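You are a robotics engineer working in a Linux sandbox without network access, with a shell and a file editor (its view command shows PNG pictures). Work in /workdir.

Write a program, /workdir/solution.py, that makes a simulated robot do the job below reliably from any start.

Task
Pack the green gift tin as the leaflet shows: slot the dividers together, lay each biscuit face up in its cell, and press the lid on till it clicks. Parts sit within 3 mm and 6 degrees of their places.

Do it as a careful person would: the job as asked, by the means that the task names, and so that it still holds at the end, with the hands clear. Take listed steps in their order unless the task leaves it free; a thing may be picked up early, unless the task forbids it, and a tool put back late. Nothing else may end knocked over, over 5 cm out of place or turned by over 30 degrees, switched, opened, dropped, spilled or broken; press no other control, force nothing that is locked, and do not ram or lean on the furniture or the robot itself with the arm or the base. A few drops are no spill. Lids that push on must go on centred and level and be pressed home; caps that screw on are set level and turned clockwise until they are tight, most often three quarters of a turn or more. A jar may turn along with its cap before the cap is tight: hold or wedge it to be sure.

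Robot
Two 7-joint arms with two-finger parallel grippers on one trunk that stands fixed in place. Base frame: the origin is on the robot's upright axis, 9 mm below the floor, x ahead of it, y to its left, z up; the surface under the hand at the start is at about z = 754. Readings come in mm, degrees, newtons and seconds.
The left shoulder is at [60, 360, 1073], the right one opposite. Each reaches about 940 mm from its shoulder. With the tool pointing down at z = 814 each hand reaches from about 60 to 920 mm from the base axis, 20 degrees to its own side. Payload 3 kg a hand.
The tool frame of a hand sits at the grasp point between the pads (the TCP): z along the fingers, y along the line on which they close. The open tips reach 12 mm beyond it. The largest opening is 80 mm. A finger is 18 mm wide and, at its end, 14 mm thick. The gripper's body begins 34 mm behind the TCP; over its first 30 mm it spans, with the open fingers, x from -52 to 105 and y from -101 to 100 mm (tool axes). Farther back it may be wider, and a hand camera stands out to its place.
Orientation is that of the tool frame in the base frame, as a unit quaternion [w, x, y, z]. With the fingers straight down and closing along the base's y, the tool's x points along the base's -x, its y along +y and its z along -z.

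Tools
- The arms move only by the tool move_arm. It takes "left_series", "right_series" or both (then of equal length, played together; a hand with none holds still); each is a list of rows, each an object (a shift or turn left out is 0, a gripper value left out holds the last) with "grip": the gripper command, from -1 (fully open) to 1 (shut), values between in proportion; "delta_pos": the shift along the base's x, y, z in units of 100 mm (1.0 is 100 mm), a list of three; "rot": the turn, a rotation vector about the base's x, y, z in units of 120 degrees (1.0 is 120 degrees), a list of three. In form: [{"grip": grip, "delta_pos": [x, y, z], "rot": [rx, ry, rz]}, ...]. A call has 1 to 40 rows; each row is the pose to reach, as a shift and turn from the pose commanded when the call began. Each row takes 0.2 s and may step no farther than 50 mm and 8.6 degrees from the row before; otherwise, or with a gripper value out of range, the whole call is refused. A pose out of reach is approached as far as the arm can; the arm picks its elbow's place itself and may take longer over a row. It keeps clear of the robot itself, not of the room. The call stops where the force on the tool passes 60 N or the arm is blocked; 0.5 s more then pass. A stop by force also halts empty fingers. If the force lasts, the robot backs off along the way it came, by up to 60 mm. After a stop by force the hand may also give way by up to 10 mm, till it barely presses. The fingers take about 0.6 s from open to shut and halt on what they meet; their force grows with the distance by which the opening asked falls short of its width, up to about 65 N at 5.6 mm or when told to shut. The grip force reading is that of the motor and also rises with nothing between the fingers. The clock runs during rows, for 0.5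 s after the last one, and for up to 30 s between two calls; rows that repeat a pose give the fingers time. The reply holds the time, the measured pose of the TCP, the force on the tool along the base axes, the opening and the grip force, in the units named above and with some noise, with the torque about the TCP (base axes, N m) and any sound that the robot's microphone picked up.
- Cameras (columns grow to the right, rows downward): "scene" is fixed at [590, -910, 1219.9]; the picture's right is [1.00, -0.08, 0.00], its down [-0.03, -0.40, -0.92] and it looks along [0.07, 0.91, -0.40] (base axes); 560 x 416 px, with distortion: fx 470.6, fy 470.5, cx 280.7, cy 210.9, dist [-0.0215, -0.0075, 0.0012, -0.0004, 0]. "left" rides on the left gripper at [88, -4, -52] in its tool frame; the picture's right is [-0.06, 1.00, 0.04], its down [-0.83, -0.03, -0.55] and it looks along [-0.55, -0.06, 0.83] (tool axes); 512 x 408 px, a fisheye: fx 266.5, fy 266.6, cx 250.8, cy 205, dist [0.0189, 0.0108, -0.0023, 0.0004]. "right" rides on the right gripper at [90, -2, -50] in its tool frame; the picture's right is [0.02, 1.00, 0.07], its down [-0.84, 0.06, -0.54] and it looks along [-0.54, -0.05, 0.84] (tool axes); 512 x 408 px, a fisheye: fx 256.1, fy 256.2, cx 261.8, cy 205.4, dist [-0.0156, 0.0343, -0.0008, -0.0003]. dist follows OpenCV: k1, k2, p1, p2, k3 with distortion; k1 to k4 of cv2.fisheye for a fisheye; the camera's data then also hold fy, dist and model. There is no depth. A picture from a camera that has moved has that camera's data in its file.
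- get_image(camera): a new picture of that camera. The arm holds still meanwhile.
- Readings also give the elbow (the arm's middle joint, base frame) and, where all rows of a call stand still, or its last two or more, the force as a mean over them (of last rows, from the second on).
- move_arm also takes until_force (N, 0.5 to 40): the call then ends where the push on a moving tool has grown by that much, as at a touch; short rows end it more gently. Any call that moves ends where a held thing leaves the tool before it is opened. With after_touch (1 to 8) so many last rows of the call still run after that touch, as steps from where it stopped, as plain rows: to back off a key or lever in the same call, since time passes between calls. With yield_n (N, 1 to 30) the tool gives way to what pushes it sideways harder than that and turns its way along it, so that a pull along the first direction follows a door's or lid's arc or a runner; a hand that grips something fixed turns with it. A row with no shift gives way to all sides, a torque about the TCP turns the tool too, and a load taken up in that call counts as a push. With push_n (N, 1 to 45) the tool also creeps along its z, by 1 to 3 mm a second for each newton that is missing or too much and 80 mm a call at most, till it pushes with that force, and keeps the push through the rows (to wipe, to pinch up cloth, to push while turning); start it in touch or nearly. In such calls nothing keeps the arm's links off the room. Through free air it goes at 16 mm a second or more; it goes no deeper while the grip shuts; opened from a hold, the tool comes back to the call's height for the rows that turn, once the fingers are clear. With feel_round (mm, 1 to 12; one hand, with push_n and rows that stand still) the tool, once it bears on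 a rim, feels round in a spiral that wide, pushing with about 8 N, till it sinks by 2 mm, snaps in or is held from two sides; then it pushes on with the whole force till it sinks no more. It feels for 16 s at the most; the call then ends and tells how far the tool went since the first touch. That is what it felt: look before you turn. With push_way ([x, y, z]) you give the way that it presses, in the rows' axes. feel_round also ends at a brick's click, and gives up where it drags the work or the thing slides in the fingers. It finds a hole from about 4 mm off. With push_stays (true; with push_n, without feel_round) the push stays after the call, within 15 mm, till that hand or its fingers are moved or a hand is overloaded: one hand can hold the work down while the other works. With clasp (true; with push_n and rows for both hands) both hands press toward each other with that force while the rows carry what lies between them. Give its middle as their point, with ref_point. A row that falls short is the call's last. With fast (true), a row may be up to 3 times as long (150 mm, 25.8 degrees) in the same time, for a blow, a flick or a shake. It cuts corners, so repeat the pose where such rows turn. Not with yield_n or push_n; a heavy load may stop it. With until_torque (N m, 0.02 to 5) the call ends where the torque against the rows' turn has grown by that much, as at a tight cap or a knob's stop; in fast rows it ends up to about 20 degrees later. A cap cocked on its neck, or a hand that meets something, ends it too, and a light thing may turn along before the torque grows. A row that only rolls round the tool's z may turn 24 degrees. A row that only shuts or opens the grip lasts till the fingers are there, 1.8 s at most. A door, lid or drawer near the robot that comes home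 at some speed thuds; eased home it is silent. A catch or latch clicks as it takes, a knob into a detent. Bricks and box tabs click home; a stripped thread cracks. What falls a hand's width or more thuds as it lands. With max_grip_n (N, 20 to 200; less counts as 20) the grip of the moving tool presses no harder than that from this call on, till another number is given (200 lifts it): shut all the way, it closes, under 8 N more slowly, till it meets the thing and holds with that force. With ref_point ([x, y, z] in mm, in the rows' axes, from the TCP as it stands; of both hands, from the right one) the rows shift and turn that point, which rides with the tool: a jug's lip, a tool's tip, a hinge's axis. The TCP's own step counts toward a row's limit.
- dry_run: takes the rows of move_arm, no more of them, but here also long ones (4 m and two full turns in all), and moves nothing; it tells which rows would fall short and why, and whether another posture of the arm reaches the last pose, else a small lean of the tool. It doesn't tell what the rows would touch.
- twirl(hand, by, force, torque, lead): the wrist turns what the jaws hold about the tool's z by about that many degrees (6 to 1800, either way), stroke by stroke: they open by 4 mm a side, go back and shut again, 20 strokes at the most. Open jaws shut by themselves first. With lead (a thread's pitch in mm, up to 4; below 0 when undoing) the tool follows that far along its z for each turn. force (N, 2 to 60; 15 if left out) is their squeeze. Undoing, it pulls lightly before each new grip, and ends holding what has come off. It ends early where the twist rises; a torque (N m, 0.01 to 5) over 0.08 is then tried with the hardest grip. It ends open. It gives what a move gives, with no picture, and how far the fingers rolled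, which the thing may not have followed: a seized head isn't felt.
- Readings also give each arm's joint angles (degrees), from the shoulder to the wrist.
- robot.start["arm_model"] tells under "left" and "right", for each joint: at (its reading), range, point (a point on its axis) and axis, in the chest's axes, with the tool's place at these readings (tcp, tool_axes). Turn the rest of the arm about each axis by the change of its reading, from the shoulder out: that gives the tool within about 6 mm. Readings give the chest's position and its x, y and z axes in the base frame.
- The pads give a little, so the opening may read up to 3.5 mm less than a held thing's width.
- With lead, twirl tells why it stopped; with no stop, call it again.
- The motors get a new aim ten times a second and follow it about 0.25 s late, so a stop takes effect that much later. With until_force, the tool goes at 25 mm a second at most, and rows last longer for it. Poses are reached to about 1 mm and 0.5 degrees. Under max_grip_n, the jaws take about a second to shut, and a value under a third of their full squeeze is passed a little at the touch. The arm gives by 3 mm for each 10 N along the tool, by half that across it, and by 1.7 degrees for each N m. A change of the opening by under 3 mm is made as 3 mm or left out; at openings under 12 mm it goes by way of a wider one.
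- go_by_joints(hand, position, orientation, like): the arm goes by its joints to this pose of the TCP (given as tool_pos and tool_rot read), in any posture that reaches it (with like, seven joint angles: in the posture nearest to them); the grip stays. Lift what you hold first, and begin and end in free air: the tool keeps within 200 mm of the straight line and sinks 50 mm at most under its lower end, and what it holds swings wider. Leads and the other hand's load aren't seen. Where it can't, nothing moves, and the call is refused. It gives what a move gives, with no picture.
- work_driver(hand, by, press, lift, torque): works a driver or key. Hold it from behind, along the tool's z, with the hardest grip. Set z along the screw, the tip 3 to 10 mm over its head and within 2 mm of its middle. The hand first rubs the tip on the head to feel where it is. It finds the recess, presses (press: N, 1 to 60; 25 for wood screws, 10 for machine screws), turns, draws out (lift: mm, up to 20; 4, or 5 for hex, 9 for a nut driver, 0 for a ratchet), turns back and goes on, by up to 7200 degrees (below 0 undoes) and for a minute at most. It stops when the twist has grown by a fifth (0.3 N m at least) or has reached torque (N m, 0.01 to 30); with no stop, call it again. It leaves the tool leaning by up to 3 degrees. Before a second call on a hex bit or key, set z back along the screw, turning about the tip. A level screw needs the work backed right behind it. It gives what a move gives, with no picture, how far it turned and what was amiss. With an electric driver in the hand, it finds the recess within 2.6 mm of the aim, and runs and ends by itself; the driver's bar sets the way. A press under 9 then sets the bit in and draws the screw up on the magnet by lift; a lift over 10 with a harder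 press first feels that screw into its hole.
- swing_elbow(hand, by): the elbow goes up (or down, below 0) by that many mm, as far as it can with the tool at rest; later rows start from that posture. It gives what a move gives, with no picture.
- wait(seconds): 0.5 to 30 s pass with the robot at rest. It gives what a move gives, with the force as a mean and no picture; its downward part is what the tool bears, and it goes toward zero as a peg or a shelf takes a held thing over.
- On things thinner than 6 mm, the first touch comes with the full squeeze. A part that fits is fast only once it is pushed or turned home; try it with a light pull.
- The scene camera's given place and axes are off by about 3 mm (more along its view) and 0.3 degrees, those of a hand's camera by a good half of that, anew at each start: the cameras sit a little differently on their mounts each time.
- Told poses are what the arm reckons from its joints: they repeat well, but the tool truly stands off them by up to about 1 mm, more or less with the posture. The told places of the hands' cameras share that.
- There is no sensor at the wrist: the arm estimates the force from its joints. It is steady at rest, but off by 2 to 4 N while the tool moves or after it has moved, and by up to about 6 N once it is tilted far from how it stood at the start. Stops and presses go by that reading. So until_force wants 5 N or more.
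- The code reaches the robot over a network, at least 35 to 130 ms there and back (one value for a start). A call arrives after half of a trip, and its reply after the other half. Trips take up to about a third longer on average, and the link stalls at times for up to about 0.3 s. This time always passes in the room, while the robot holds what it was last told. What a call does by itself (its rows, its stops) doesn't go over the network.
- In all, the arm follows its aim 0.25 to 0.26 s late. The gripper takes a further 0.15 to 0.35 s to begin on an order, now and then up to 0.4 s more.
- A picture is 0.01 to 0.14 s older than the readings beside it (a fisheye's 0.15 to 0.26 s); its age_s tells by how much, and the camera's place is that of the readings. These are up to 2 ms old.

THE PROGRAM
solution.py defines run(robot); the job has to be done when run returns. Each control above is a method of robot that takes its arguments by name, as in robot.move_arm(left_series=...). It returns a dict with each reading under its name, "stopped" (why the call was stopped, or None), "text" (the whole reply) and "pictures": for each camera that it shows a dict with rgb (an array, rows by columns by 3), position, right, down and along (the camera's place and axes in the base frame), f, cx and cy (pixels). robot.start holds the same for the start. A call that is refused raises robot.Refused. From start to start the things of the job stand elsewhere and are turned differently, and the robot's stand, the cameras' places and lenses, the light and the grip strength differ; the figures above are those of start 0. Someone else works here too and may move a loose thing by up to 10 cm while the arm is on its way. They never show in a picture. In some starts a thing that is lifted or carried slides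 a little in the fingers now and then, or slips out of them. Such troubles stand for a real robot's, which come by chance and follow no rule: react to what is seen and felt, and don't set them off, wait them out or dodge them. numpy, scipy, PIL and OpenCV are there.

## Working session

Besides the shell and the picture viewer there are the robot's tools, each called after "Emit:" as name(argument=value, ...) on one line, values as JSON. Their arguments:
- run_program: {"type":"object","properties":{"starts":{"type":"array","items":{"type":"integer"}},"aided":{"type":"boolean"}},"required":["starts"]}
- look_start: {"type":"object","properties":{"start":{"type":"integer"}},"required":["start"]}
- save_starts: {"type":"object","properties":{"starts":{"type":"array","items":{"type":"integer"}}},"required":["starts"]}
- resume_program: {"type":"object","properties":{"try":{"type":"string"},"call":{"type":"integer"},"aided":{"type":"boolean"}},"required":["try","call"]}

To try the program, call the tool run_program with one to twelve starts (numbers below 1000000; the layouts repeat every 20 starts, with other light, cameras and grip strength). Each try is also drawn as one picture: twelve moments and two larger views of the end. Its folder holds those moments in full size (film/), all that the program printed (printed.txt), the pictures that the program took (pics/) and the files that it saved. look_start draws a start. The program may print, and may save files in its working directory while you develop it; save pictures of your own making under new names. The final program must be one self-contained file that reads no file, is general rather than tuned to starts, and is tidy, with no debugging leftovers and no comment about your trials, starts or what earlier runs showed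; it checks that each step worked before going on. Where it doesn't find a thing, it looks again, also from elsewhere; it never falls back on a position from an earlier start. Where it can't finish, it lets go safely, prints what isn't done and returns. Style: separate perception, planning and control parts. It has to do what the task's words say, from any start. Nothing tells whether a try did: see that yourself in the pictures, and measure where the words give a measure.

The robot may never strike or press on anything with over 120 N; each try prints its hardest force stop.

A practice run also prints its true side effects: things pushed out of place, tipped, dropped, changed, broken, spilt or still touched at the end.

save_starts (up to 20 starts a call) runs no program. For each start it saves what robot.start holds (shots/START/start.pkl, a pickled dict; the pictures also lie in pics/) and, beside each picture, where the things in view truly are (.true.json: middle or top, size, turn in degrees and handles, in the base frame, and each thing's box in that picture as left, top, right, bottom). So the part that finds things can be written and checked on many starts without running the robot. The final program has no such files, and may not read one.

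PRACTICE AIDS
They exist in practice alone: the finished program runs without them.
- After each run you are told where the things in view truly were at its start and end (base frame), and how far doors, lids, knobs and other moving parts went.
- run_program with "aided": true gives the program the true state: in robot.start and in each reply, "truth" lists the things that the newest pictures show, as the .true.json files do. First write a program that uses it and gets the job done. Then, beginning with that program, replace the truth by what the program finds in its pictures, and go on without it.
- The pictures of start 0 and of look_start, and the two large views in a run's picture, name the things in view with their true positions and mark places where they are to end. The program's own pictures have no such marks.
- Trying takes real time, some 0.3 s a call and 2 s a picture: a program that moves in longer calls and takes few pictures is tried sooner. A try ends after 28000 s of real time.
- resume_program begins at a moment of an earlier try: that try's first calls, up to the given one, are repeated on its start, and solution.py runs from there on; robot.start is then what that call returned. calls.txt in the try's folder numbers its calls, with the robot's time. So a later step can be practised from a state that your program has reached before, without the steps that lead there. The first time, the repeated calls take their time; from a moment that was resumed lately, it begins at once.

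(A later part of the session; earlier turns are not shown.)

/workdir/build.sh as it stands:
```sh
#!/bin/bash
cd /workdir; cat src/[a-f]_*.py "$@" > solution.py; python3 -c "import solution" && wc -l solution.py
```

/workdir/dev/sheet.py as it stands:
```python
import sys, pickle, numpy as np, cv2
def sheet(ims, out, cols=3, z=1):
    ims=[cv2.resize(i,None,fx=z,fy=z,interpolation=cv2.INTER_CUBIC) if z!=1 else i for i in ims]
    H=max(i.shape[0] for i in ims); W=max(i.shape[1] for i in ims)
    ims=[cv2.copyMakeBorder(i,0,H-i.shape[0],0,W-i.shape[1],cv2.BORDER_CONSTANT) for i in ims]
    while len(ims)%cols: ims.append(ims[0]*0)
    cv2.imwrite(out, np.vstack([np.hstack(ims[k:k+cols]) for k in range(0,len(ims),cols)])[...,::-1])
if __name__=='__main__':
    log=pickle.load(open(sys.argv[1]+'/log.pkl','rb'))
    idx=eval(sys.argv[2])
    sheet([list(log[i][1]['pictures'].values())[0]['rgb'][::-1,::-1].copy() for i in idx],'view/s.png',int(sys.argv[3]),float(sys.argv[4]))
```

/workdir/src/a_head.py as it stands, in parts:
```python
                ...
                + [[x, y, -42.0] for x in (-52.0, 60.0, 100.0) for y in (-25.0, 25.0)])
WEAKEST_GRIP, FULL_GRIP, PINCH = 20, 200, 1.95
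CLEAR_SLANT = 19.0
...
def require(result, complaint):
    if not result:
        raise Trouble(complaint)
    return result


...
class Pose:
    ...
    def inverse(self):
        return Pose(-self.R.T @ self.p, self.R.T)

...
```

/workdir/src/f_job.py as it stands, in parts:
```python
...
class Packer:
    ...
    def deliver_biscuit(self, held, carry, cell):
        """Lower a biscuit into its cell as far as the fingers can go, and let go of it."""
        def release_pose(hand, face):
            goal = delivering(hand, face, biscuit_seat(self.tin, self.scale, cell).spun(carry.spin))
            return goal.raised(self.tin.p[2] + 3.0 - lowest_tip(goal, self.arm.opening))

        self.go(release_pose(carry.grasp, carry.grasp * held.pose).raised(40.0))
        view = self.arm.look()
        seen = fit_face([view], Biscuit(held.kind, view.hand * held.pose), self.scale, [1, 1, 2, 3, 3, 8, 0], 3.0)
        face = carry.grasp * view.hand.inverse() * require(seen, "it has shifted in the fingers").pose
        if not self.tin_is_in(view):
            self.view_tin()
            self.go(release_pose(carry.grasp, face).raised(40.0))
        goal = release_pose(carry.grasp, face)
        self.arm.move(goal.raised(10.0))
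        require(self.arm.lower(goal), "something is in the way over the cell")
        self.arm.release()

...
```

```bash
cd /workdir && cat dev/t_hand.py && cat dev/data.py && ls runs | tail -40 && cat dev/c.py
```

```text
exec(open('/workdir/dev/data.py').read())
ims=[]
for run in sys.argv[1:]:
  S=shots(run); sc=[tin_truth(s)[1] for s in S if s.truth and tin_truth(s)[1]][0]
  for s in S:
    if s.stack.startswith('look<deliver_biscuit'):
        v=V(s); t=min(sel(s.truth,'bisc'),key=lambda t:length(t['centre']-v.hand.p)); kind=t['name'].split()[0]
        pose=Pose(np.array(t['centre'])+7.65*sc*UP,about_z(t['yaw']))
        o=window_outline(kind)+icing_outline(kind)
        f=fit_outline([v],o,pose,sc,[1,1,2,3,3,8,0],3.0)
        print(run,s.i,'%.2f'%f.support,f.matched[:60].sum(),f.seen[:60].sum(),f.matched[60:].sum(),f.seen[60:].sum(),f.pose.p-pose.p,'%.1f %.1f'%(f.pose.lean,wrap(f.pose.yaw-pose.yaw)))
        ims.append(draw(s,v,f.pose.apply(sc*o.points)[f.seen>0],f.matched[f.seen>0],z=2,pad=15,gamma=1))
sheet(ims[::2],'view/hand.png',4)
import pickle,glob,sys,os,numpy as np,cv2
sys.path.insert(0,'/workdir/dev')
from sheet import sheet
np.set_printoptions(precision=2,suppress=True,linewidth=200)
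for f in sorted(glob.glob('/workdir/src/[a-d]_*.py')): exec(compile(open(f).read(),f,'exec'))
class Shot: pass
def shots(run):
    log=pickle.load(open(f'/workdir/runs/{run}/rec.pkl','rb')); out=[]
    for i,(n,kw,r,tag) in enumerate(log):
        if 'left_tool_pos' in r: last=r
        for cam,p in (r.get('pictures') or {}).items():
            if cam=='scene': continue
            s=Shot(); s.i=i; s.cam=cam; s.pic=p; s.stack=tag; s.tag=tag.split(':')[-1] if i else 'start'; s.truth=r.get('truth'); s.hand=None; s.opening=80; s.run=run
            if cam!='scene':
                w,x,y,z=last[cam+'_tool_rot']; s.hand=Pose(np.array(last[cam+'_tool_pos'],float),Rotation.from_quat([x,y,z,w]).as_matrix()); s.opening=last[cam+'_grip_width']
            out.append(s)
    for cam in ('left','right'):
        ss=[s for s in out if s.cam==cam]; mount=ss[0].hand.inverse()*camera_pose(ss[0].pic)
        E=[find_mount_error(View(s.pic,mount,opening=s.opening)) for s in ss[:5] if s.opening>75]; E=[e for e in E if e is not None]
        for s in ss: s.mount=mount; s.err=np.median(E,0); s.errs=E
    return out
def V(s): return View(s.pic,s.mount,s.opening,s.err)
def tin_truth(s):
    t=sel(s.truth,'green gift')
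    if not t: return None,None
    t=t[0]; sc=t['size'][0]/194; z=(t['centre'][2]+20*sc+t['foot_top_z'][0]+40*sc+t['foot_top_z'][1])/3
    return Pose(at_height(t['centre'],z),about_z(t['yaw'])),sc
RUNS=[os.path.basename(os.path.dirname(f)) for f in sorted(glob.glob('/workdir/runs/01[23]_*/rec.pkl'))]
def sel(T,n): return [t for t in T if n in t['name']]
def draw(s,v,P,ok=None,z=3,pad=25,gamma=.7,crop=True):
    uv=v.project(P); H,W=v.image.shape[:2]
    ins=(uv>0).all(1)&(uv<[W,H]).all(1)
    lo=np.clip(uv[ins].min(0)-pad,0,None).astype(int) if crop and ins.any() else np.array([0,0]); hi=(uv[ins].max(0)+pad).astype(int) if crop and ins.any() else [W,H]
    im=cv2.resize((255*(s.pic['rgb'][lo[1]:hi[1],lo[0]:hi[0]]/255.)**gamma).astype(np.uint8),None,fx=z,fy=z,interpolation=cv2.INTER_CUBIC)
    for k,u in enumerate(uv):
        if ins[k]: cv2.circle(im,tuple(int(round(c)) for c in (u-lo+.5)*z-.5),1,(0,255,255) if ok is None or ok[k] else (255,0,0),-1)
    return im if s.cam=='scene' else im[::-1,::-1].copy()
013_start119
014_start203
014_start204
015_start112
015_start204
016_start112
017_start101
017_start112
017_start204
017_start6
018_start102
018_start107
018_start112
018_start116
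018_start204
018_start6
019_start102
019_start107
019_start112
019_start6
020_start200
020_start205
020_start210
020_start212
021_start109
021_start112
021_start116
021_start200
021_start212
022_start212
022_start6
023_start102
023_start107
023_start109
023_start112
023_start209
023_start212
023_start301
023_start312
023_start314
import pickle,sys,numpy as np
log=pickle.load(open(f'/workdir/runs/{sys.argv[1]}/rec.pkl','rb'))
for i in eval(sys.argv[2]):
    n,kw,r,tag=log[i]
    if n!='move_arm': print(i,n,tag); continue
    side='left' if 'left_series' in kw else 'right'; rows=kw[side+'_series']; g=rows[-1].get('grip')
    p=np.array(r[side+'_tool_pos']); T=[t for t in r.get('truth') or [] if 'bisc' in t['name']]
    t=min(T,key=lambda t:np.linalg.norm(t['centre']-p)) if T else None
    print(i,tag[6:40],len(rows),'ask',g and round(40*(1-g),2),p,r[side+'_wrist_force'],r[side+'_grip_width'],r[side+'_grasp_force'],r.get('heard'),t and (np.round(t['centre']-p,1),t['size']),r['time_s'])
```

```bash
cd /workdir && python3 dev/t_hand.py 014_start203 014_start204 020_start200 020_start205 020_start210 020_start212 2>&1 | tail -60
```

```text
014_start203 170 0.73 31 60 49 50 [ 0.62 -0.68 -0.87] 2.7 -1.7
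014_start203 197 0.76 39 60 46 52 [ 0.52 -0.62 -0.48] 2.4 -0.4
014_start203 213 0.80 39 60 51 52 [ 0.26  0.29 -0.68] 2.0 1.0
014_start203 250 0.76 35 60 48 49 [ 0.08 -0.5  -0.16] 1.8 0.2
014_start204 185 0.75 33 60 51 52 [ 0.06  0.16 -0.82] 2.8 -0.1
020_start200 178 0.59 27 60 38 50 [ 1.38 -2.04 -2.37] 3.4 -1.9
020_start200 213 0.46 15 60 36 52 [-0.55 -0.68 -0.73] 2.3 -0.3
020_start200 248 0.60 26 60 39 49 [ 0.96 -0.42 -1.2 ] 2.6 0.7
020_start200 283 0.50 16 60 40 52 [ 0.42 -1.28 -1.78] 2.4 -0.5
020_start205 209 0.51 5 60 53 53 [-0.45  0.31 -0.94] 2.2 3.2
020_start205 243 0.46 4 60 48 53 [ 0.53 -0.62 -1.86] 2.2 2.0
020_start205 277 0.50 4 60 52 52 [-0.27  0.35 -1.48] 2.0 6.1
020_start205 311 0.47 0 60 53 53 [-0.34  0.12 -0.79] 2.1 1.3
020_start210 179 0.69 35 60 41 50 [ 0.55 -0.75 -0.77] 2.4 0.8
020_start210 196 0.62 38 60 30 49 [ 0.31 -0.16 -0.96] 3.5 0.8
020_start210 226 0.55 28 60 33 51 [ 1.81  0.29 -1.85] 2.7 -3.5
020_start210 257 0.57 31 60 32 51 [ 0.64 -0.29 -2.04] 2.9 -0.5
020_start210 288 0.63 38 60 32 51 [ 0.78 -0.1  -0.93] 2.6 -1.1
020_start212 185 0.76 34 60 48 48 [ 0.56  0.35 -0.43] 2.0 -0.2
020_start212 201 0.75 33 60 47 47 [-0.11 -0.24 -0.35] 1.9 0.1
020_start212 280 0.59 16 60 49 51 [ 0.75 -0.69 -0.49] 2.2 0.4
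020_start212 342 0.59 16 60 49 50 [ 0.39 -0.41 -1.26] 1.7 -2.6
020_start212 406 0.59 14 60 51 51 [ 0.46 -0.44 -0.67] 1.9 -1.0
```

```bash
cd /workdir && python3 - <<'E'
import re
p='src/a_head.py'; s=open(p).read(); s=s.replace("20, 200, 1.95","20, 200, 2.4"); open(p,'w').write(s)
p='src/f_job.py'; s=open(p).read()
s=s.replace('''        face = carry.grasp * view.hand.inverse() * require(seen, "it has shifted in the fingers").pose
''','''        face = carry.grasp * (view.hand.inverse() * seen.pose if seen else held.pose)
''')
open(p,'w').write(s)
E
./build.sh dev/rec.py
```

```text
1375 solution.py
```

Emit:
run_program(starts=[200,205,212,217,218,219], aided=true)

```text
start 200: the program ran to its end; ended at 791 s after 460 calls; force stops 3, the hardest at 83 N; side effects: linzer apricot broken; picture: runs/024_start200/film.png
truly, at the start (base frame, mm): green gift tin middle [783.0, 23.0, 774.0], turned -88.0 degrees; card divider middle [614.0, 252.0, 775.0], turned 103.0 degrees; card divider middle [646.0, 259.0, 775.0], turned 103.0 degrees; card divider middle [679.0, 267.0, 775.0], turned 103.0 degrees; card divider middle [711.0, 274.0, 775.0], turned 103.0 degrees; chocolate sandwich biscuit middle [641.0, -197.0, 766.0], turned 61.0 degrees; chocolate sandwich biscuit middle [638.0, -264.0, 766.0], turned -69.0 degrees; chocolate sandwich biscuit middle [714.0, -372.0, 766.0], turned 116.0 degrees; chocolate sandwich biscuit middle [813.0, -310.0, 766.0], turned 54.0 degrees; apricot sandwich biscuit middle [634.0, -359.0, 766.0], turned 69.0 degrees; apricot sandwich biscuit middle [723.0, -189.0, 766.0], turned 69.0 degrees; apricot sandwich biscuit middle [701.0, -294.0, 766.0], turned -163.0 degrees; apricot sandwich biscuit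 middle [826.0, -386.0, 766.0], turned -161.0 degrees; raspberry sandwich biscuit middle [816.0, -182.0, 766.0], turned -39.0 degrees; gift tin lid middle [844.0, 407.0, 783.0], turned 151.0 degrees; divider board middle [768.0, 288.0, 761.0], turned -77.0 degrees
truly, at the end (base frame, mm): green gift tin middle [749.0, 37.0, 774.0], turned -87.0 degrees; card divider middle [748.0, 68.0, 774.0], turned -177.0 degrees; card divider middle [751.0, 5.0, 774.0], turned -177.0 degrees; card divider middle [718.0, 35.0, 774.0], turned 93.0 degrees; card divider middle [781.0, 38.0, 774.0], turned 93.0 degrees; chocolate sandwich biscuit middle [809.0, 102.0, 766.0], turned 92.0 degrees; chocolate sandwich biscuit middle [815.0, -25.0, 766.0], turned -58.0 degrees; chocolate sandwich biscuit middle [681.0, 98.0, 766.0], turned 153.0 degrees; chocolate sandwich biscuit middle [687.0, -32.0, 766.0], turned 63.0 degrees; apricot sandwich biscuit middle [813.0, 40.0, 766.0], turned -141.0 degrees; apricot sandwich biscuit middle [-8397.0, 20163.0, -59983.0], turned 69.0 degrees; apricot sandwich biscuit middle [746.0, 100.0, 766.0], turned -140.0 degrees; apricot sandwich biscuit middle [753.0, -27.0, 766.0], turned 147.0 degrees; raspberry sandwich biscuit middle [816.0, -182.0, 766.0], turned -39.0 degrees; gift tin lid middle [844.0, 407.0, 783.0], turned 151.0 degrees
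Could not lay the apricot biscuit in cell (1, 0): it slipped out of the fingers.
Could not lay the apricot biscuit in cell (0, 1): it has moved.
Could not lay the apricot biscuit in cell (-1, 0): none lies face up.
Could not lay the apricot biscuit in cell (-1, 0): the arm was stopped on its way.
Could not lay the apricot biscuit in cell (-1, 0): the arm was stopped on its way.
Could not lay the apricot biscuit in cell (-1, 0): the arm was stopped on its way.
Not done: lay the apricot biscuit in cell (-1, 0); lay the raspberry biscuit in cell (0, 0); set the lid on; press the lid home.

start 205: the program ran to its end; ended at 497 s after 286 calls; force stops 3, the hardest at 84 N; side effects: linzer chocolate broken; picture: runs/024_start205/film.png
truly, at the start (base frame, mm): green gift tin middle [780.0, -53.0, 762.0], turned 83.0 degrees; card divider middle [613.0, 233.0, 763.0], turned -84.0 degrees; card divider middle [648.0, 237.0, 763.0], turned 96.0 degrees; card divider middle [683.0, 241.0, 763.0], turned 96.0 degrees; card divider middle [717.0, 245.0, 763.0], turned 96.0 degrees; chocolate sandwich biscuit middle [677.0, -333.0, 753.0], turned -128.0 degrees; chocolate sandwich biscuit middle [581.0, -415.0, 753.0], turned -22.0 degrees; chocolate sandwich biscuit middle [649.0, -520.0, 753.0], turned 124.0 degrees; chocolate sandwich biscuit middle [790.0, -333.0, 753.0], turned -167.0 degrees; apricot sandwich biscuit middle [574.0, -494.0, 752.0], turned 165.0 degrees; apricot sandwich biscuit middle [617.0, -349.0, 752.0], turned 140.0 degrees; apricot sandwich biscuit middle [667.0, -447.0, 752.0], turned -124.0 degrees; apricot sandwich biscuit middle [760.0, -512.0, 752.0], turned -108.0 degrees; raspberry sandwich biscuit middle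 [749.0, -443.0, 752.0], turned -101.0 degrees; gift tin lid middle [904.0, 330.0, 772.0], turned 154.0 degrees; small baking tray middle [683.0, -433.0, 746.0], turned -97.0 degrees
truly, at the end (base frame, mm): green gift tin middle [720.0, -19.0, 762.0], turned 82.0 degrees; card divider middle [725.0, 14.0, 762.0], turned -8.0 degrees; card divider middle [716.0, -53.0, 762.0], turned 172.0 degrees; card divider middle [687.0, -15.0, 762.0], turned 82.0 degrees; card divider middle [754.0, -24.0, 762.0], turned 82.0 degrees; chocolate sandwich biscuit middle [-7165.0, 15745.0, -59996.0], turned -122.0 degrees; chocolate sandwich biscuit middle [581.0, -415.0, 753.0], turned -22.0 degrees; chocolate sandwich biscuit middle [649.0, -520.0, 753.0], turned 124.0 degrees; chocolate sandwich biscuit middle [790.0, -333.0, 753.0], turned -167.0 degrees; apricot sandwich biscuit middle [574.0, -494.0, 752.0], turned 165.0 degrees; apricot sandwich biscuit middle [617.0, -349.0, 752.0], turned 140.0 degrees; apricot sandwich biscuit middle [667.0, -447.0, 752.0], turned -124.0 degrees; apricot sandwich biscuit middle [760.0, -512.0, 752.0], turned -108.0 degrees; raspberry sandwich biscuit middle [749.0, -443.0, 752.0], turned -101.0 degrees; gift tin lid middle [904.0, 330.0, 772.0], turned 154.0 degrees; small baking tray middle [683.0, -433.0, 746.0], turned -97.0 degrees
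Could not lay the chocolate biscuit in cell (1, 1): it doesn't lie face up in its cell.
Could not lay the chocolate biscuit in cell (1, 1): the arm was stopped on its way.
Could not lay the chocolate biscuit in cell (1, 1): the arm was stopped on its way.
Could not lay the chocolate biscuit in cell (1, 1): the arm was stopped on its way.
Not done: lay the chocolate biscuit in cell (1, 1); lay the chocolate biscuit in cell (1, -1); lay the chocolate biscuit in cell (-1, 1); lay the chocolate biscuit in cell (-1, -1); lay the apricot biscuit in cell (1, 0); lay the apricot biscuit in cell (0, 1); lay the apricot biscuit in cell (0, -1); lay the apricot biscuit in cell (-1, 0); lay the raspberry biscuit in cell (0, 0); set the lid on; press the lid home.

start 212: the program ran to its end; ended at 603 s after 377 calls; force stops 0; side effects: none; picture: runs/024_start212/film.png
truly, at the start (base frame, mm): green gift tin middle [698.0, 232.0, 756.0], turned -101.0 degrees; card divider middle [441.0, 521.0, 757.0], turned 88.0 degrees; card divider middle [472.0, 519.0, 757.0], turned 88.0 degrees; card divider middle [504.0, 518.0, 757.0], turned 88.0 degrees; card divider middle [535.0, 517.0, 757.0], turned 88.0 degrees; chocolate sandwich biscuit middle [594.0, -53.0, 748.0], turned -111.0 degrees; chocolate sandwich biscuit middle [564.0, -153.0, 748.0], turned 99.0 degrees; chocolate sandwich biscuit middle [668.0, -226.0, 748.0], turned 59.0 degrees; chocolate sandwich biscuit middle [762.0, -121.0, 748.0], turned -16.0 degrees; apricot sandwich biscuit middle [597.0, -198.0, 748.0], turned 151.0 degrees; apricot sandwich biscuit middle [740.0, -38.0, 748.0], turned 77.0 degrees; apricot sandwich biscuit middle [679.0, -152.0, 748.0], turned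 173.0 degrees; apricot sandwich biscuit middle [744.0, -209.0, 748.0], turned -156.0 degrees; raspberry sandwich biscuit middle [653.0, -61.0, 748.0], turned 80.0 degrees; gift tin lid middle [660.0, 513.0, 767.0], turned 88.0 degrees; small baking tray middle [669.0, -128.0, 743.0], turned -89.0 degrees
truly, at the end (base frame, mm): green gift tin middle [637.0, 193.0, 756.0], turned -100.0 degrees; gift tin lid middle [637.0, 193.0, 782.0], turned 80.0 degrees; gift tin leaflet middle [968.0, 209.0, 873.0], turned -79.0 degrees; small baking tray middle [669.0, -128.0, 743.0], turned -89.0 degrees; divider board middle [591.0, 515.0, 743.0], turned -92.0 degrees
Could not lay the chocolate biscuit in cell (-1, 1): it has moved.
The tin is packed and its lid has clicked shut.

start 217: the program ran to its end; ended at 747 s after 436 calls; force stops 0; side effects: linzer apricot broken; picture: runs/024_start217/film.png
truly, at the start (base frame, mm): green gift tin middle [714.0, 161.0, 772.0], turned -89.0 degrees; card divider middle [466.0, 421.0, 773.0], turned 87.0 degrees; card divider middle [498.0, 420.0, 773.0], turned 87.0 degrees; card divider middle [531.0, 418.0, 773.0], turned 88.0 degrees; card divider middle [563.0, 417.0, 773.0], turned 87.0 degrees; chocolate sandwich biscuit middle [707.0, -111.0, 765.0], turned 13.0 degrees; chocolate sandwich biscuit middle [528.0, -127.0, 765.0], turned -137.0 degrees; chocolate sandwich biscuit middle [638.0, -241.0, 765.0], turned -73.0 degrees; chocolate sandwich biscuit middle [712.0, -198.0, 765.0], turned -60.0 degrees; apricot sandwich biscuit middle [541.0, -221.0, 764.0], turned -25.0 degrees; apricot sandwich biscuit middle [629.0, -68.0, 764.0], turned 179.0 degrees; apricot sandwich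 biscuit middle [615.0, -140.0, 764.0], turned 22.0 degrees; apricot sandwich biscuit middle [704.0, -45.0, 764.0], turned -56.0 degrees; raspberry sandwich biscuit middle [528.0, -39.0, 764.0], turned -14.0 degrees; gift tin lid middle [717.0, 480.0, 783.0], turned 117.0 degrees; divider board middle [622.0, 415.0, 759.0], turned -93.0 degrees
truly, at the end (base frame, mm): green gift tin middle [683.0, 143.0, 772.0], turned -89.0 degrees; card divider middle [684.0, 112.0, 772.0], turned 1.0 degrees; card divider middle [683.0, 175.0, 772.0], turned 1.0 degrees; card divider middle [652.0, 143.0, 772.0], turned 91.0 degrees; card divider middle [715.0, 144.0, 773.0], turned 91.0 degrees; chocolate sandwich biscuit middle [619.0, 205.0, 764.0], turned 30.0 degrees; chocolate sandwich biscuit middle [746.0, 207.0, 764.0], turned -118.0 degrees; chocolate sandwich biscuit middle [620.0, 79.0, 764.0], turned -120.0 degrees; chocolate sandwich biscuit middle [748.0, 81.0, 764.0], turned -59.0 degrees; apricot sandwich biscuit middle [-8938.0, 19107.0, -59985.0], turned -25.0 degrees; apricot sandwich biscuit middle [746.0, 144.0, 764.0], turned -143.0 degrees; apricot sandwich biscuit middle [682.0, 207.0, 764.0], turned 73.0 degrees; apricot sandwich biscuit middle [685.0, 79.0, 764.0], turned -71.0 degrees; raspberry sandwich biscuit middle [528.0, -39.0, 764.0], turned -14.0 degrees; gift tin lid middle [717.0, 480.0, 783.0], turned 117.0 degrees; green towel middle [816.0, -427.0, 778.0], its own corners [[850.0, -385.0, 756.0], [712.0, -473.0, 780.0], [834.0, -369.0, 754.0], [961.0, -400.0, 757.0]], 16% lying open
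Could not lay the chocolate biscuit in cell (1, -1): it has moved.
Could not lay the apricot biscuit in cell (-1, 0): it slipped out of the fingers.
Could not lay the apricot biscuit in cell (-1, 0): it has moved.
Could not lay the apricot biscuit in cell (-1, 0): none lies face up.
Could not lay the apricot biscuit in cell (-1, 0): none lies face up.
Not done: lay the apricot biscuit in cell (-1, 0); lay the raspberry biscuit in cell (0, 0); set the lid on; press the lid home.

start 218: the program ran to its end; ended at 566 s after 386 calls; force stops 0; side effects: none; picture: runs/024_start218/film.png
truly, at the start (base frame, mm): green gift tin middle [747.0, -183.0, 775.0], turned -89.0 degrees; card divider middle [583.0, 196.0, 776.0], turned 75.0 degrees; card divider middle [617.0, 186.0, 776.0], turned 75.0 degrees; card divider middle [651.0, 177.0, 776.0], turned 75.0 degrees; card divider middle [685.0, 168.0, 776.0], turned 75.0 degrees; chocolate sandwich biscuit middle [605.0, -366.0, 767.0], turned -161.0 degrees; chocolate sandwich biscuit middle [758.0, -371.0, 767.0], turned 82.0 degrees; chocolate sandwich biscuit middle [659.0, -539.0, 767.0], turned -169.0 degrees; chocolate sandwich biscuit middle [770.0, -463.0, 767.0], turned -68.0 degrees; apricot sandwich biscuit middle [571.0, -454.0, 766.0], turned 21.0 degrees; apricot sandwich biscuit middle [680.0, -373.0, 766.0], turned -144.0 degrees; apricot sandwich biscuit middle [688.0, -466.0, 766.0], turned 124.0 degrees; apricot sandwich biscuit middle [750.0, -531.0, 766.0], turned 104.0 degrees; raspberry sandwich biscuit middle [584.0, -532.0, 766.0], turned 48.0 degrees; gift tin lid middle [861.0, 212.0, 786.0], turned 48.0 degrees; divider board middle [745.0, 152.0, 761.0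], turned -105.0 degrees
truly, at the end (base frame, mm): green gift tin middle [646.0, -124.0, 775.0], turned -88.0 degrees; gift tin lid middle [646.0, -124.0, 805.0], turned 2.0 degrees; divider board middle [745.0, 152.0, 761.0], turned -105.0 degrees; gift tin leaflet middle [1009.0, -182.0, 889.0], turned -99.0 degrees; small baking tray middle [679.0, -458.0, 760.0], turned -90.0 degrees; marble tree stand middle [702.0, -131.0, 595.0], turned -79.0 degrees
Could not lay the raspberry biscuit in cell (0, 0): it has moved.
The tin is packed and its lid has clicked shut.

start 219: the program ran to its end; ended at 383 s after 168 calls; force stops 0; side effects: none; picture: runs/024_start219/film.png
truly, at the start (base frame, mm): green gift tin middle [738.0, -37.0, 758.0], turned 85.0 degrees; card divider middle [518.0, 186.0, 759.0], turned 96.0 degrees; card divider middle [549.0, 189.0, 759.0], turned 96.0 degrees; card divider middle [581.0, 192.0, 759.0], turned 96.0 degrees; card divider middle [612.0, 195.0, 759.0], turned 96.0 degrees; chocolate sandwich biscuit middle [600.0, -275.0, 751.0], turned -176.0 degrees; chocolate sandwich biscuit middle [559.0, -350.0, 751.0], turned 36.0 degrees; chocolate sandwich biscuit middle [650.0, -452.0, 751.0], turned -168.0 degrees; chocolate sandwich biscuit middle [719.0, -382.0, 751.0], turned -85.0 degrees; apricot sandwich biscuit middle [562.0, -443.0, 750.0], turned 126.0 degrees; apricot sandwich biscuit middle [692.0, -299.0, 750.0], turned 154.0 degrees; apricot sandwich biscuit middle [641.0, -371.0, 750.0], turned 130.0 degrees; apricot sandwich biscuit middle [730.0, -491.0, 750.0], turned 56.0 degrees; raspberry sandwich biscuit middle [762.0, -300.0, 750.0], turned 41.0 degrees; gift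 tin lid middle [756.0, 274.0, 769.0], turned -48.0 degrees; small baking tray middle [665.0, -382.0, 745.0], turned -98.0 degrees
truly, at the end (base frame, mm): green gift tin middle [738.0, -37.0, 758.0], turned 85.0 degrees; card divider middle [518.0, 186.0, 759.0], turned 96.0 degrees; card divider middle [549.0, 189.0, 759.0], turned 96.0 degrees; card divider middle [581.0, 192.0, 759.0], turned 96.0 degrees; card divider middle [612.0, 195.0, 759.0], turned 96.0 degrees; chocolate sandwich biscuit middle [600.0, -275.0, 751.0], turned -176.0 degrees; chocolate sandwich biscuit middle [559.0, -350.0, 751.0], turned 36.0 degrees; chocolate sandwich biscuit middle [650.0, -452.0, 751.0], turned -168.0 degrees; chocolate sandwich biscuit middle [719.0, -382.0, 751.0], turned -85.0 degrees; apricot sandwich biscuit middle [562.0, -443.0, 750.0], turned 126.0 degrees; apricot sandwich biscuit middle [692.0, -299.0, 750.0], turned 154.0 degrees; apricot sandwich biscuit middle [641.0, -371.0, 750.0], turned 130.0 degrees; apricot sandwich biscuit middle [730.0, -491.0, 750.0], turned 56.0 degrees; raspberry sandwich biscuit middle [762.0, -300.0, 750.0], turned 41.0 degrees; gift tin lid middle [756.0, 274.0, 769.0], turned -48.0 degrees; gift tin leaflet middle [968.0, -116.0, 863.0], turned -83.0 degrees
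Could not bring the tin within reach: row 1 steps farther than a row can; nothing moved.
Could not bring the tin within reach: row 1 steps farther than a row can; nothing moved.
Could not bring the tin within reach: row 1 steps farther than a row can; nothing moved.
Could not bring the tin within reach: row 1 steps farther than a row can; nothing moved.
Not done: bring the tin within reach; slot in divider 1; slot in divider 2; slot in divider 3; slot in divider 4; lay the chocolate biscuit in cell (1, 1); lay the chocolate biscuit in cell (1, -1); lay the chocolate biscuit in cell (-1, 1); lay the chocolate biscuit in cell (-1, -1); lay the apricot biscuit in cell (1, 0); lay the apricot biscuit in cell (0, 1); lay the apricot biscuit in cell (0, -1); lay the apricot biscuit in cell (-1, 0); lay the raspberry biscuit in cell (0, 0); set the lid on; press the lid home.
```

```bash
cd /workdir && for r in 200 205 217; do echo == $r; grep -E "tin |!!|cradle|False|RUB" runs/024_start$r/notes.txt | cut -c1-230; done; echo; cat runs/024_start219/notes.txt | cut -c1-250 | head -20
```

```text
== 200
[11] tin [782.14  22.29 794.64] 2.28 0.99 755.03 ([783.0, 23.0, 774.0], -88.0, 1.0, [754.0, 794.0])
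[11] STEP find the tin True t 31.9
[29] STEP bring the tin within reach True t 72.0
[175] cradle left 0.04 18.4 lean 9.93
[192] cradle right -0.36 17.9 lean 17.88
[208] cradle right 0.34 16.1 lean 0.0
[224] cradle right -0.36 18.2 lean 0.26
[241] !! open_to<cradle<w<fetch_biscuit<lay_biscuit stopped in row 3 (right hand): the held thing left the tool; the commanded pose is now the measured one crash []
[242] STEP lay the apricot biscuit in cell (1, 0) False t 370.8
[302] cradle right 0.04 17.1 lean 24.94
[316] STEP lay the apricot biscuit in cell (0, 1) False t 514.1
[371] cradle right 0.04 19.5 lean 18.1
[387] cradle right 0.04 18.7 lean 0.0
[438] STEP lay the apricot biscuit in cell (-1, 0) False t 747.3
[443] !! <genexpr><_follow<move<find_biscuits<w<lay_biscuit stopped in row 4 (left hand): the force on the tool passed its limit at 83 N (the readings are from after the stop); the commanded pose is now the measured one None []
[444] STEP lay the apricot biscuit in cell (-1, 0) False t 760.7
[451] !! <genexpr><_follow<move<find_biscuits<w<lay_biscuit stopped in row 3 (left hand): the force on the tool passed its limit at 79 N (the readings are from after the stop); the commanded pose is now the measured one None []
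[452] STEP lay the apricot biscuit in cell (-1, 0) False t 775.9
[459] !! <genexpr><_follow<move<find_biscuits<w<lay_biscuit stopped in row 3 (left hand): the force on the tool passed its limit at 79 N (the readings are from after the stop); the commanded pose is now the measured one None []
[460] STEP lay the apricot biscuit in cell (-1, 0) False t 791.0
== 205
[23] tin [779.69 -53.09 781.65] -7.14 1.06 739.31 ([780.0, -53.0, 762.0], 83.0, 1.062, [741.0, 783.0])
[23] STEP find the tin True t 66.2
[42] STEP bring the tin within reach True t 114.4
[197] cradle right 0.25 8.2 lean 17.67
[216] RUB [-1.99 -0.66  0.  ] -7.17
[228] !! <genexpr><_follow<move<rub<w<centre_biscuit<lay_biscuit None crash []
[228] RUB [-0.38 -0.69  0.  ] -6.33
[232] STEP lay the chocolate biscuit in cell (1, 1) False t 381.6
[269] !! <genexpr><_follow<move<find_biscuits<w<lay_biscuit stopped in row 4 (left hand): the force on the tool passed its limit at 84 N (the readings are from after the stop); the commanded pose is now the measured one None []
[270] STEP lay the chocolate biscuit in cell (1, 1) False t 470.2
[277] !! <genexpr><_follow<move<find_biscuits<w<lay_biscuit stopped in row 3 (left hand): the force on the tool passed its limit at 74 N (the readings are from after the stop); the commanded pose is now the measured one None []
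[278] STEP lay the chocolate biscuit in cell (1, 1) False t 483.6
[285] !! <genexpr><_follow<move<find_biscuits<w<lay_biscuit stopped in row 3 (left hand): the force on the tool passed its limit at 75 N (the readings are from after the stop); the commanded pose is now the measured one None []
[286] STEP lay the chocolate biscuit in cell (1, 1) False t 496.9
== 217
[11] tin [713.94 160.69 791.46] 0.77 0.99 751.87 ([714.0, 161.0, 772.0], -89.0, 0.99, [752.0, 792.0])
[11] STEP find the tin True t 24.5
[29] STEP bring the tin within reach True t 67.8
[185] cradle left -0.53 14.8 lean 0.11
[200] STEP lay the chocolate biscuit in cell (1, -1) False t 283.7
[214] cradle right -0.13 16.1 lean 9.93
[230] cradle right -0.13 15.7 lean 10.17
[246] cradle right -0.53 16.7 lean 0.0
[263] cradle left -0.53 16.7 lean 0.16
[279] cradle left -0.13 16.1 lean 0.26
[296] cradle left -0.53 15.2 lean 0.26
[354] !! open_to<cradle<w<fetch_biscuit<lay_biscuit stopped in row 3 (left hand): the held thing left the tool; the commanded pose is now the measured one crash []
[355] STEP lay the apricot biscuit in cell (-1, 0) False t 555.3
[367] STEP lay the apricot biscuit in cell (-1, 0) False t 579.9
[420] STEP lay the apricot biscuit in cell (-1, 0) False t 708.2
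[436] STEP lay the apricot biscuit in cell (-1, 0) False t 747.4

[89] !! <genexpr><_follow<move<travel<go<look_at<find_tin<w None None ['row 3 (row 3: joint 1 at its end (1 is at the shoulder); short by 6.0 mm and 5.0 degrees)']
[90] !! <genexpr><_follow<move<travel<go<look_at<find_tin<w None None ['row 2 (row 2: joint 1 at its end (1 is at the shoulder); short by 5.0 mm and 6.0 degrees)']
[92] !! <genexpr><_follow<move<travel<go<look_at<find_tin<w None None ['row 1 (row 1: joint 1 at its end (1 is at the shoulder); short by 4.0 mm and 3.0 degrees)']
[93] !! <genexpr><_follow<move<travel<go<look_at<find_tin<w None None ['row 1 (row 1: joint 1 at its end (1 is at the shoulder); short by 4.0 mm and 3.0 degrees)']
[95] !! <genexpr><_follow<move<travel<go<look_at<find_tin<w None None ['row 3 (row 3: joint 1 at its end (1 is at the shoulder); short by 14.0 mm and 3.0 degrees)']
[96] !! <genexpr><_follow<move<travel<go<look_at<find_tin<w None None ['row 1 (row 1: joint 1 at its end (1 is at the shoulder); short by 11.0 mm and 3.0 degrees)']
[97] tin [747.51 -27.28 774.56] -5.12 0.87 739.75 ([738.0, -37.0, 758.0], 85.0, 0.959, [739.0, 778.0])
[97] STEP find the tin True t 257.7
[106] biscuits [('c', 718, -381, 20, 1), ('c', 649, -452, 18, 0), ('a', 728, -490, 19, 4), ('r', 760, -300, 20, 1), ('a', 640, -371, 18, 0), ('a', 691, -299, 20, 1), ('a', 561, -442, 18, 2), ('c', 559, -350, 20, 3), ('c', 599, -275, 20, 0)]
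[109] !! <genexpr><_follow<move<travel<go<pull_tin_in<prepare<w None None ['row 5 (row 5: joint 1 at its end (1 is at the shoulder); short by 5.0 mm and 4.0 degrees)']
[110] !! <genexpr><_follow<move<travel<go<pull_tin_in<prepare<w None None ['row 1 (row 1: joint 1 at its end (1 is at the shoulder); short by 3.0 mm and 2.0 degrees)']
[111] !! <genexpr><_follow<move<take<pull_tin_in<prepare<w None None ['row 2 (row 2: joint 1 at its end (1 is at the shoulder); short by 5.0 mm and 5.0 degrees)']
[112] !! <genexpr><_follow<lower<take<pull_tin_in<prepare<w None None ['row 3 (row 3: joint 1 at its end (1 is at the shoulder); short by 4.0 mm and 3.0 degrees)']
[113] STEP bring the tin within reach False t 288.7
[121] biscuits [('c', 718, -381, 19, 2), ('c', 649, -452, 18, 3), ('a', 729, -491, 17, 4), ('a', 640, -371, 17, 1), ('a', 691, -299, 17, 0), ('r', 761, -300, 16, 0), ('a', 561, -442, 17, 2), ('c', 558, -350, 17, 1), ('c', 599, -275, 19, 0)]
[123] cells
[126] !! <genexpr><_follow<move<travel<go<pull_tin_in<take_stock<prepare<w None None ['row 4 (row 4: joint 1 at its end (1 is at the shoulder); short by 5.0 mm and 4.0 degrees)']
[127] !! <genexpr><_follow<move<travel<go<pull_tin_in<take_stock<prepare<w None None ['row 1 (row 1: joint 1 at its end (1 is at the shoulder); short by 3.0 mm and 2.0 degrees)']
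[128] !! <genexpr><_follow<move<take<pull_tin_in<take_stock<prepare<w None None ['row 2 (row 2: joint 1 at its end (1 is at the shoulder); short by 4.0 mm and 5.0 degrees)']
[129] !! <genexpr><_follow<lower<take<pull_tin_in<take_stock<prepare<w None None ['row 2 (row 2: joint 1 at its end (1 is at the shoulder); short by 4.0 mm and 2.0 degrees)']
```

```bash
cd /workdir && python3 dev/c.py 024_start200 "range(232,243)"; echo; python3 dev/c.py 024_start217 "range(345,356)"; echo; python3 dev/c.py 024_start205 "range(195,230)"
```

```text
232 <genexpr><_follow<move<travel<go<l 24 ask 80.0 [697.6  86.2 947.5] [-0.3, -0.4, -1.4] 79.7 0.1 None (array([ -16.6,   11.8, -181.5]), [46.0, 46.0, 16.0]) 357.1
233 <genexpr><_follow<move<travel<go<l 2 ask None [699.8  85.8 947.8] [-0.6, 0.1, -0.8] 79.7 0.0 None (array([ -18.8,   12.2, -181.8]), [46.0, 46.0, 16.0]) 358.1
234 get_image look<look_at<view_tin<inspect_cells<w<lay_biscuit
235 <genexpr><_follow<move<travel<go<f 20 ask 53.96 [ 728.2 -184.9  904.3] [-0.7, 1.6, 0.1] 53.6 0.1 None (array([  -5.2,   -4.1, -138.3]), [46.0, 46.0, 15.0]) 363.1
236 get_image look<fetch_biscuit<lay_biscuit
237 <genexpr><_follow<move<fetch_biscu 5 ask None [ 727.9 -185.3  806.3] [-0.9, 1.2, 0.4] 53.6 0.1 None (array([ -4.9,  -3.7, -40.3]), [46.0, 46.0, 15.0]) 364.7
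238 get_image look<fetch_biscuit<lay_biscuit
239 <genexpr><_follow<move<fetch_biscu 2 ask None [ 727.5 -185.1  794.3] [-0.4, 1.0, -1.0] 53.6 0.0 None (array([ -4.5,  -3.9, -28.3]), [46.0, 46.0, 15.0]) 365.8
240 <genexpr><_follow<lower<fetch_bisc 6 ask None [ 727.3 -185.4  776.3] [-0.3, 2.9, 0.6] 53.6 0.1 None (array([ -4.3,  -3.6, -10.3]), [46.0, 46.0, 15.0]) 367.5
241 open_to<cradle<w<fetch_biscuit<lay 3 ask 42.56 [ 727.1 -185.3  776.1] [-1.4, 1.9, -0.4] 40.9 0.1 crash (array([ 88.9,   3.3, -10.1]), [46.0, 46.0, 15.0]) 369.2
242 <genexpr><_follow<move<let_go 5 ask None [ 727.2 -184.9  882.8] [-2.4, 2.2, -3.1] 40.9 0.0 None (array([  88.8,    2.9, -116.8]), [46.0, 46.0, 15.0]) 370.8

345 get_image look<look_at<search<find_biscuits<w<lay_biscuit
346 <genexpr><_follow<move<find_biscui 4 ask None [ 715.9  583.5 1085.3] [1.1, 3.4, 0.7] 79.9 0.2 None (array([  30.1, -376.5, -321.3]), [46.0, 46.0, 16.0]) 538.5
347 get_image look<find_biscuits<w<lay_biscuit
348 <genexpr><_follow<move<travel<go<f 30 ask 53.93 [ 540.8 -221.4  904.4] [-1.8, 1.0, 1.2] 54.0 0.0 None (array([   0.2,    0.4, -140.4]), [46.0, 46.0, 15.0]) 547.1
349 get_image look<fetch_biscuit<lay_biscuit
350 <genexpr><_follow<move<fetch_biscu 5 ask None [ 540.4 -220.9  806.5] [-1.3, 1.7, 0.6] 54.0 0.1 None (array([  0.6,  -0.1, -42.5]), [46.0, 46.0, 15.0]) 548.7
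351 get_image look<fetch_biscuit<lay_biscuit
352 <genexpr><_follow<move<fetch_biscu 2 ask None [ 540.9 -220.4  792.6] [0.1, 2.5, 0.4] 54.0 0.0 None (array([  0.1,  -0.6, -28.6]), [46.0, 46.0, 15.0]) 549.8
353 <genexpr><_follow<lower<fetch_bisc 6 ask None [ 540.8 -220.8  774. ] [0.3, 2.7, 2.4] 54.0 0.0 None (array([  0.2,  -0.2, -10. ]), [46.0, 46.0, 15.0]) 551.5
354 open_to<cradle<w<fetch_biscuit<lay 3 ask 42.53 [ 540.8 -221.9  777.5] [-0.4, 1.2, 1.9] 41.4 0.1 crash (array([-12.8, 182.9, -13.5]), [46.0, 46.0, 15.0]) 553.8
355 <genexpr><_follow<move<let_go 5 ask None [ 540.7 -222.   879. ] [-0.2, 1.6, -1.0] 41.4 0.0 None (array([ -12.7,  183. , -115. ]), [46.0, 46.0, 15.0]) 555.3

195 <genexpr><_follow<move<fetch_biscu 2 ask None [ 673.1 -335.3  779.6] [-2.5, -1.2, 0.8] 57.0 0.0 None (array([  3.9,   2.3, -26.6]), [49.0, 49.0, 17.0]) 318.0
196 <genexpr><_follow<lower<fetch_bisc 6 ask None [ 673.7 -335.8  761.5] [-3.8, 0.6, 2.9] 57.0 0.1 None (array([ 3.3,  2.8, -8.5]), [49.0, 49.0, 17.0]) 319.8
197 open_to<cradle<w<fetch_biscuit<lay 3 ask 45.65 [ 673.6 -335.8  761.7] [-3.6, 0.8, 3.0] 48.3 8.2 None (array([ 3.4,  2.8, -8.7]), [49.0, 49.0, 17.0]) 321.2
198 <genexpr><_follow<move<travel<go<d 4 ask None [ 673.3 -335.3  839.5] [-0.3, 0.0, -0.2] 48.3 8.6 None (array([ 3.7,  2.3, -9.5]), [49.0, 49.0, 17.0]) 322.6
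199 <genexpr><_follow<move<travel<go<d 15 ask None [793.9  36.9 840.6] [-1.8, -0.4, 0.5] 47.9 8.0 None (array([ 3.1,  2.1, -9.6]), [49.0, 49.0, 17.0]) 326.1
200 get_image look<deliver_biscuit<lay_biscuit
201 <genexpr><_follow<move<deliver_bis 3 ask None [796.   37.3 809.3] [-3.0, 0.2, 2.8] 47.9 7.9 None (array([ 3. ,  1.7, -9.3]), [49.0, 49.0, 17.0]) 327.4
202 <genexpr><_follow<lower<deliver_bi 4 ask None [795.8  37.7 800. ] [-1.6, 1.3, 2.5] 47.9 7.3 None (array([ 3.2,  1.3, -9. ]), [49.0, 49.0, 17.0]) 328.8
203 open_to<release<deliver_biscuit<la 3 ask 52.9 [795.8  37.7 799.9] [-1.6, 1.5, 2.8] 53.2 0.0 None (array([  3.2,   1.3, -46.9]), [49.0, 49.0, 17.0]) 330.4
204 <genexpr><_follow<move<travel<go<l 3 ask None [795.5  37.9 839.9] [-2.4, -1.1, 0.6] 53.2 0.1 None (array([  3.5,   1.1, -86.9]), [49.0, 49.0, 17.0]) 331.6
205 <genexpr><_follow<move<travel<go<l 22 ask 80.0 [757.4 -76.5 935.2] [-1.2, 0.8, -0.9] 80.1 0.1 None (array([  41.6,  115.5, -182.2]), [49.0, 49.0, 17.0]) 336.5
206 get_image look<look_at<view_tin<inspect_cells<w<lay_biscuit
207 <genexpr><_follow<move<travel<go<c 21 ask 80.0 [ 409.6 -503.9 1035.3] [-2.2, -0.4, 1.1] 80.1 0.0 None (array([ 164.4,    9.9, -283.3]), [49.0, 49.0, 16.0]) 341.8
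208 <genexpr><_follow<move<travel<go<c 23 ask 0.0 [796.   39.7 819. ] [1.2, 1.4, -1.6] 0.0 16.4 None (array([  3. ,  -0.7, -66. ]), [49.0, 49.0, 17.0]) 347.0
209 open_to<centre_biscuit<lay_biscuit 3 ask 0.0 [795.9  39.9 819.2] [1.4, 1.4, -1.6] 0.0 16.5 None (array([  3.1,  -0.9, -66.2]), [49.0, 49.0, 17.0]) 348.2
210 <genexpr><_follow<move<centre_bisc 3 ask None [795.3  40.4 779.4] [-1.3, 1.1, -1.5] 0.0 16.7 None (array([  3.7,  -1.4, -26.4]), [49.0, 49.0, 17.0]) 349.4
211 rub<w<centre_biscuit<lay_biscuit 1 ask None [795.7  40.4 778.3] [-1.5, 1.4, -2.0] 0.0 16.3 None (array([  3.3,  -1.4, -25.3]), [49.0, 49.0, 17.0]) 350.3
212 rub<w<centre_biscuit<lay_biscuit 1 ask None [795.6  39.8 776.7] [-1.6, 1.1, -1.2] 0.0 17.0 None (array([  3.4,  -0.8, -23.7]), [49.0, 49.0, 17.0]) 351.1
213 rub<w<centre_biscuit<lay_biscuit 1 ask None [795.8  39.9 775.6] [-1.9, 2.0, -0.4] 0.0 16.7 None (array([  3.2,  -0.9, -22.6]), [49.0, 49.0, 17.0]) 351.8
214 rub<w<centre_biscuit<lay_biscuit 1 ask None [796.5  40.3 775.4] [-1.5, 2.1, 1.5] 0.0 16.7 None (array([  2.5,  -0.3, -22.4]), [49.0, 49.0, 17.0]) 352.6
215 rub<w<centre_biscuit<lay_biscuit 1 ask None [795.7  40.2 775.3] [-3.3, 2.4, 4.2] 0.0 16.1 None (array([  2.3,  -0.2, -22.3]), [49.0, 49.0, 17.0]) 353.4
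216 <genexpr><_follow<move<rub<w<centr 3 ask None [793.7  39.7 775.4] [-1.1, 0.2, 1.4] 0.0 16.7 None (array([  3.3,   0.3, -22.4]), [49.0, 49.0, 17.0]) 354.6
217 <genexpr><_follow<move<travel<go<l 4 ask None [794.1  40.3 839.7] [-1.3, 2.1, -3.8] 0.0 16.3 None (array([  2.9,  -0.3, -86.7]), [49.0, 49.0, 17.0]) 355.9
218 <genexpr><_follow<move<travel<go<l 22 ask 80.0 [747.1  39.  938.7] [-0.7, -1.5, -2.5] 80.1 0.0 None (array([  49.9,    1. , -185.7]), [49.0, 49.0, 17.0]) 360.9
219 get_image look<look_at<view_tin<inspect_cells<w<centre_biscuit<lay_biscuit
220 <genexpr><_follow<move<travel<go<c 21 ask 0.0 [795.8  40.7 820.3] [-0.3, 0.2, -0.6] 0.0 16.5 None (array([  1.2,  -0.7, -67.3]), [49.0, 49.0, 17.0]) 366.3
221 open_to<centre_biscuit<lay_biscuit 3 ask 0.0 [795.8  40.7 820.4] [-0.3, 0.2, -0.5] 0.0 16.3 None (array([  1.2,  -0.7, -67.4]), [49.0, 49.0, 17.0]) 367.4
222 <genexpr><_follow<move<centre_bisc 3 ask None [795.3  40.9 779.6] [-1.5, -1.4, -1.5] 0.0 16.4 None (array([  1.7,  -0.9, -26.6]), [49.0, 49.0, 17.0]) 368.6
223 rub<w<centre_biscuit<lay_biscuit 1 ask None [795.3  41.1 778.4] [-2.2, -1.5, -1.7] 0.0 16.7 None (array([  1.7,  -1.1, -25.4]), [49.0, 49.0, 17.0]) 369.4
224 rub<w<centre_biscuit<lay_biscuit 1 ask None [795.1  41.1 777.4] [-2.5, -1.1, -2.3] 0.0 16.9 None (array([  1.9,  -1.1, -24.4]), [49.0, 49.0, 17.0]) 370.1
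225 rub<w<centre_biscuit<lay_biscuit 1 ask None [795.1  41.1 776.5] [-1.9, -0.5, -1.4] 0.0 16.5 None (array([  1.9,  -1.1, -23.5]), [49.0, 49.0, 17.0]) 370.9
226 rub<w<centre_biscuit<lay_biscuit 1 ask None [795.1  41.2 775.6] [-0.8, 0.2, -0.9] 0.0 16.1 None (array([  1.9,  -1.2, -22.6]), [49.0, 49.0, 17.0]) 371.7
227 rub<w<centre_biscuit<lay_biscuit 1 ask None [795.3  41.1 775.5] [-1.3, 0.4, 2.4] 0.0 16.6 None (array([  1.7,  -1.1, -22.5]), [49.0, 49.0, 17.0]) 372.5
228 <genexpr><_follow<move<rub<w<centr 3 ask None [795.   39.8 773.8] [-0.2, 0.3, -2.4] 0.0 16.4 crash (array([  -5. , -372.8,  -20.8]), [49.0, 49.0, 17.0]) 373.7
229 <genexpr><_follow<move<travel<go<l 4 ask None [795.   40.3 839.5] [-0.9, 2.0, -2.0] 0.0 16.6 None (array([  -5. , -373.3,  -86.5]), [49.0, 49.0, 17.0]) 375.0
```

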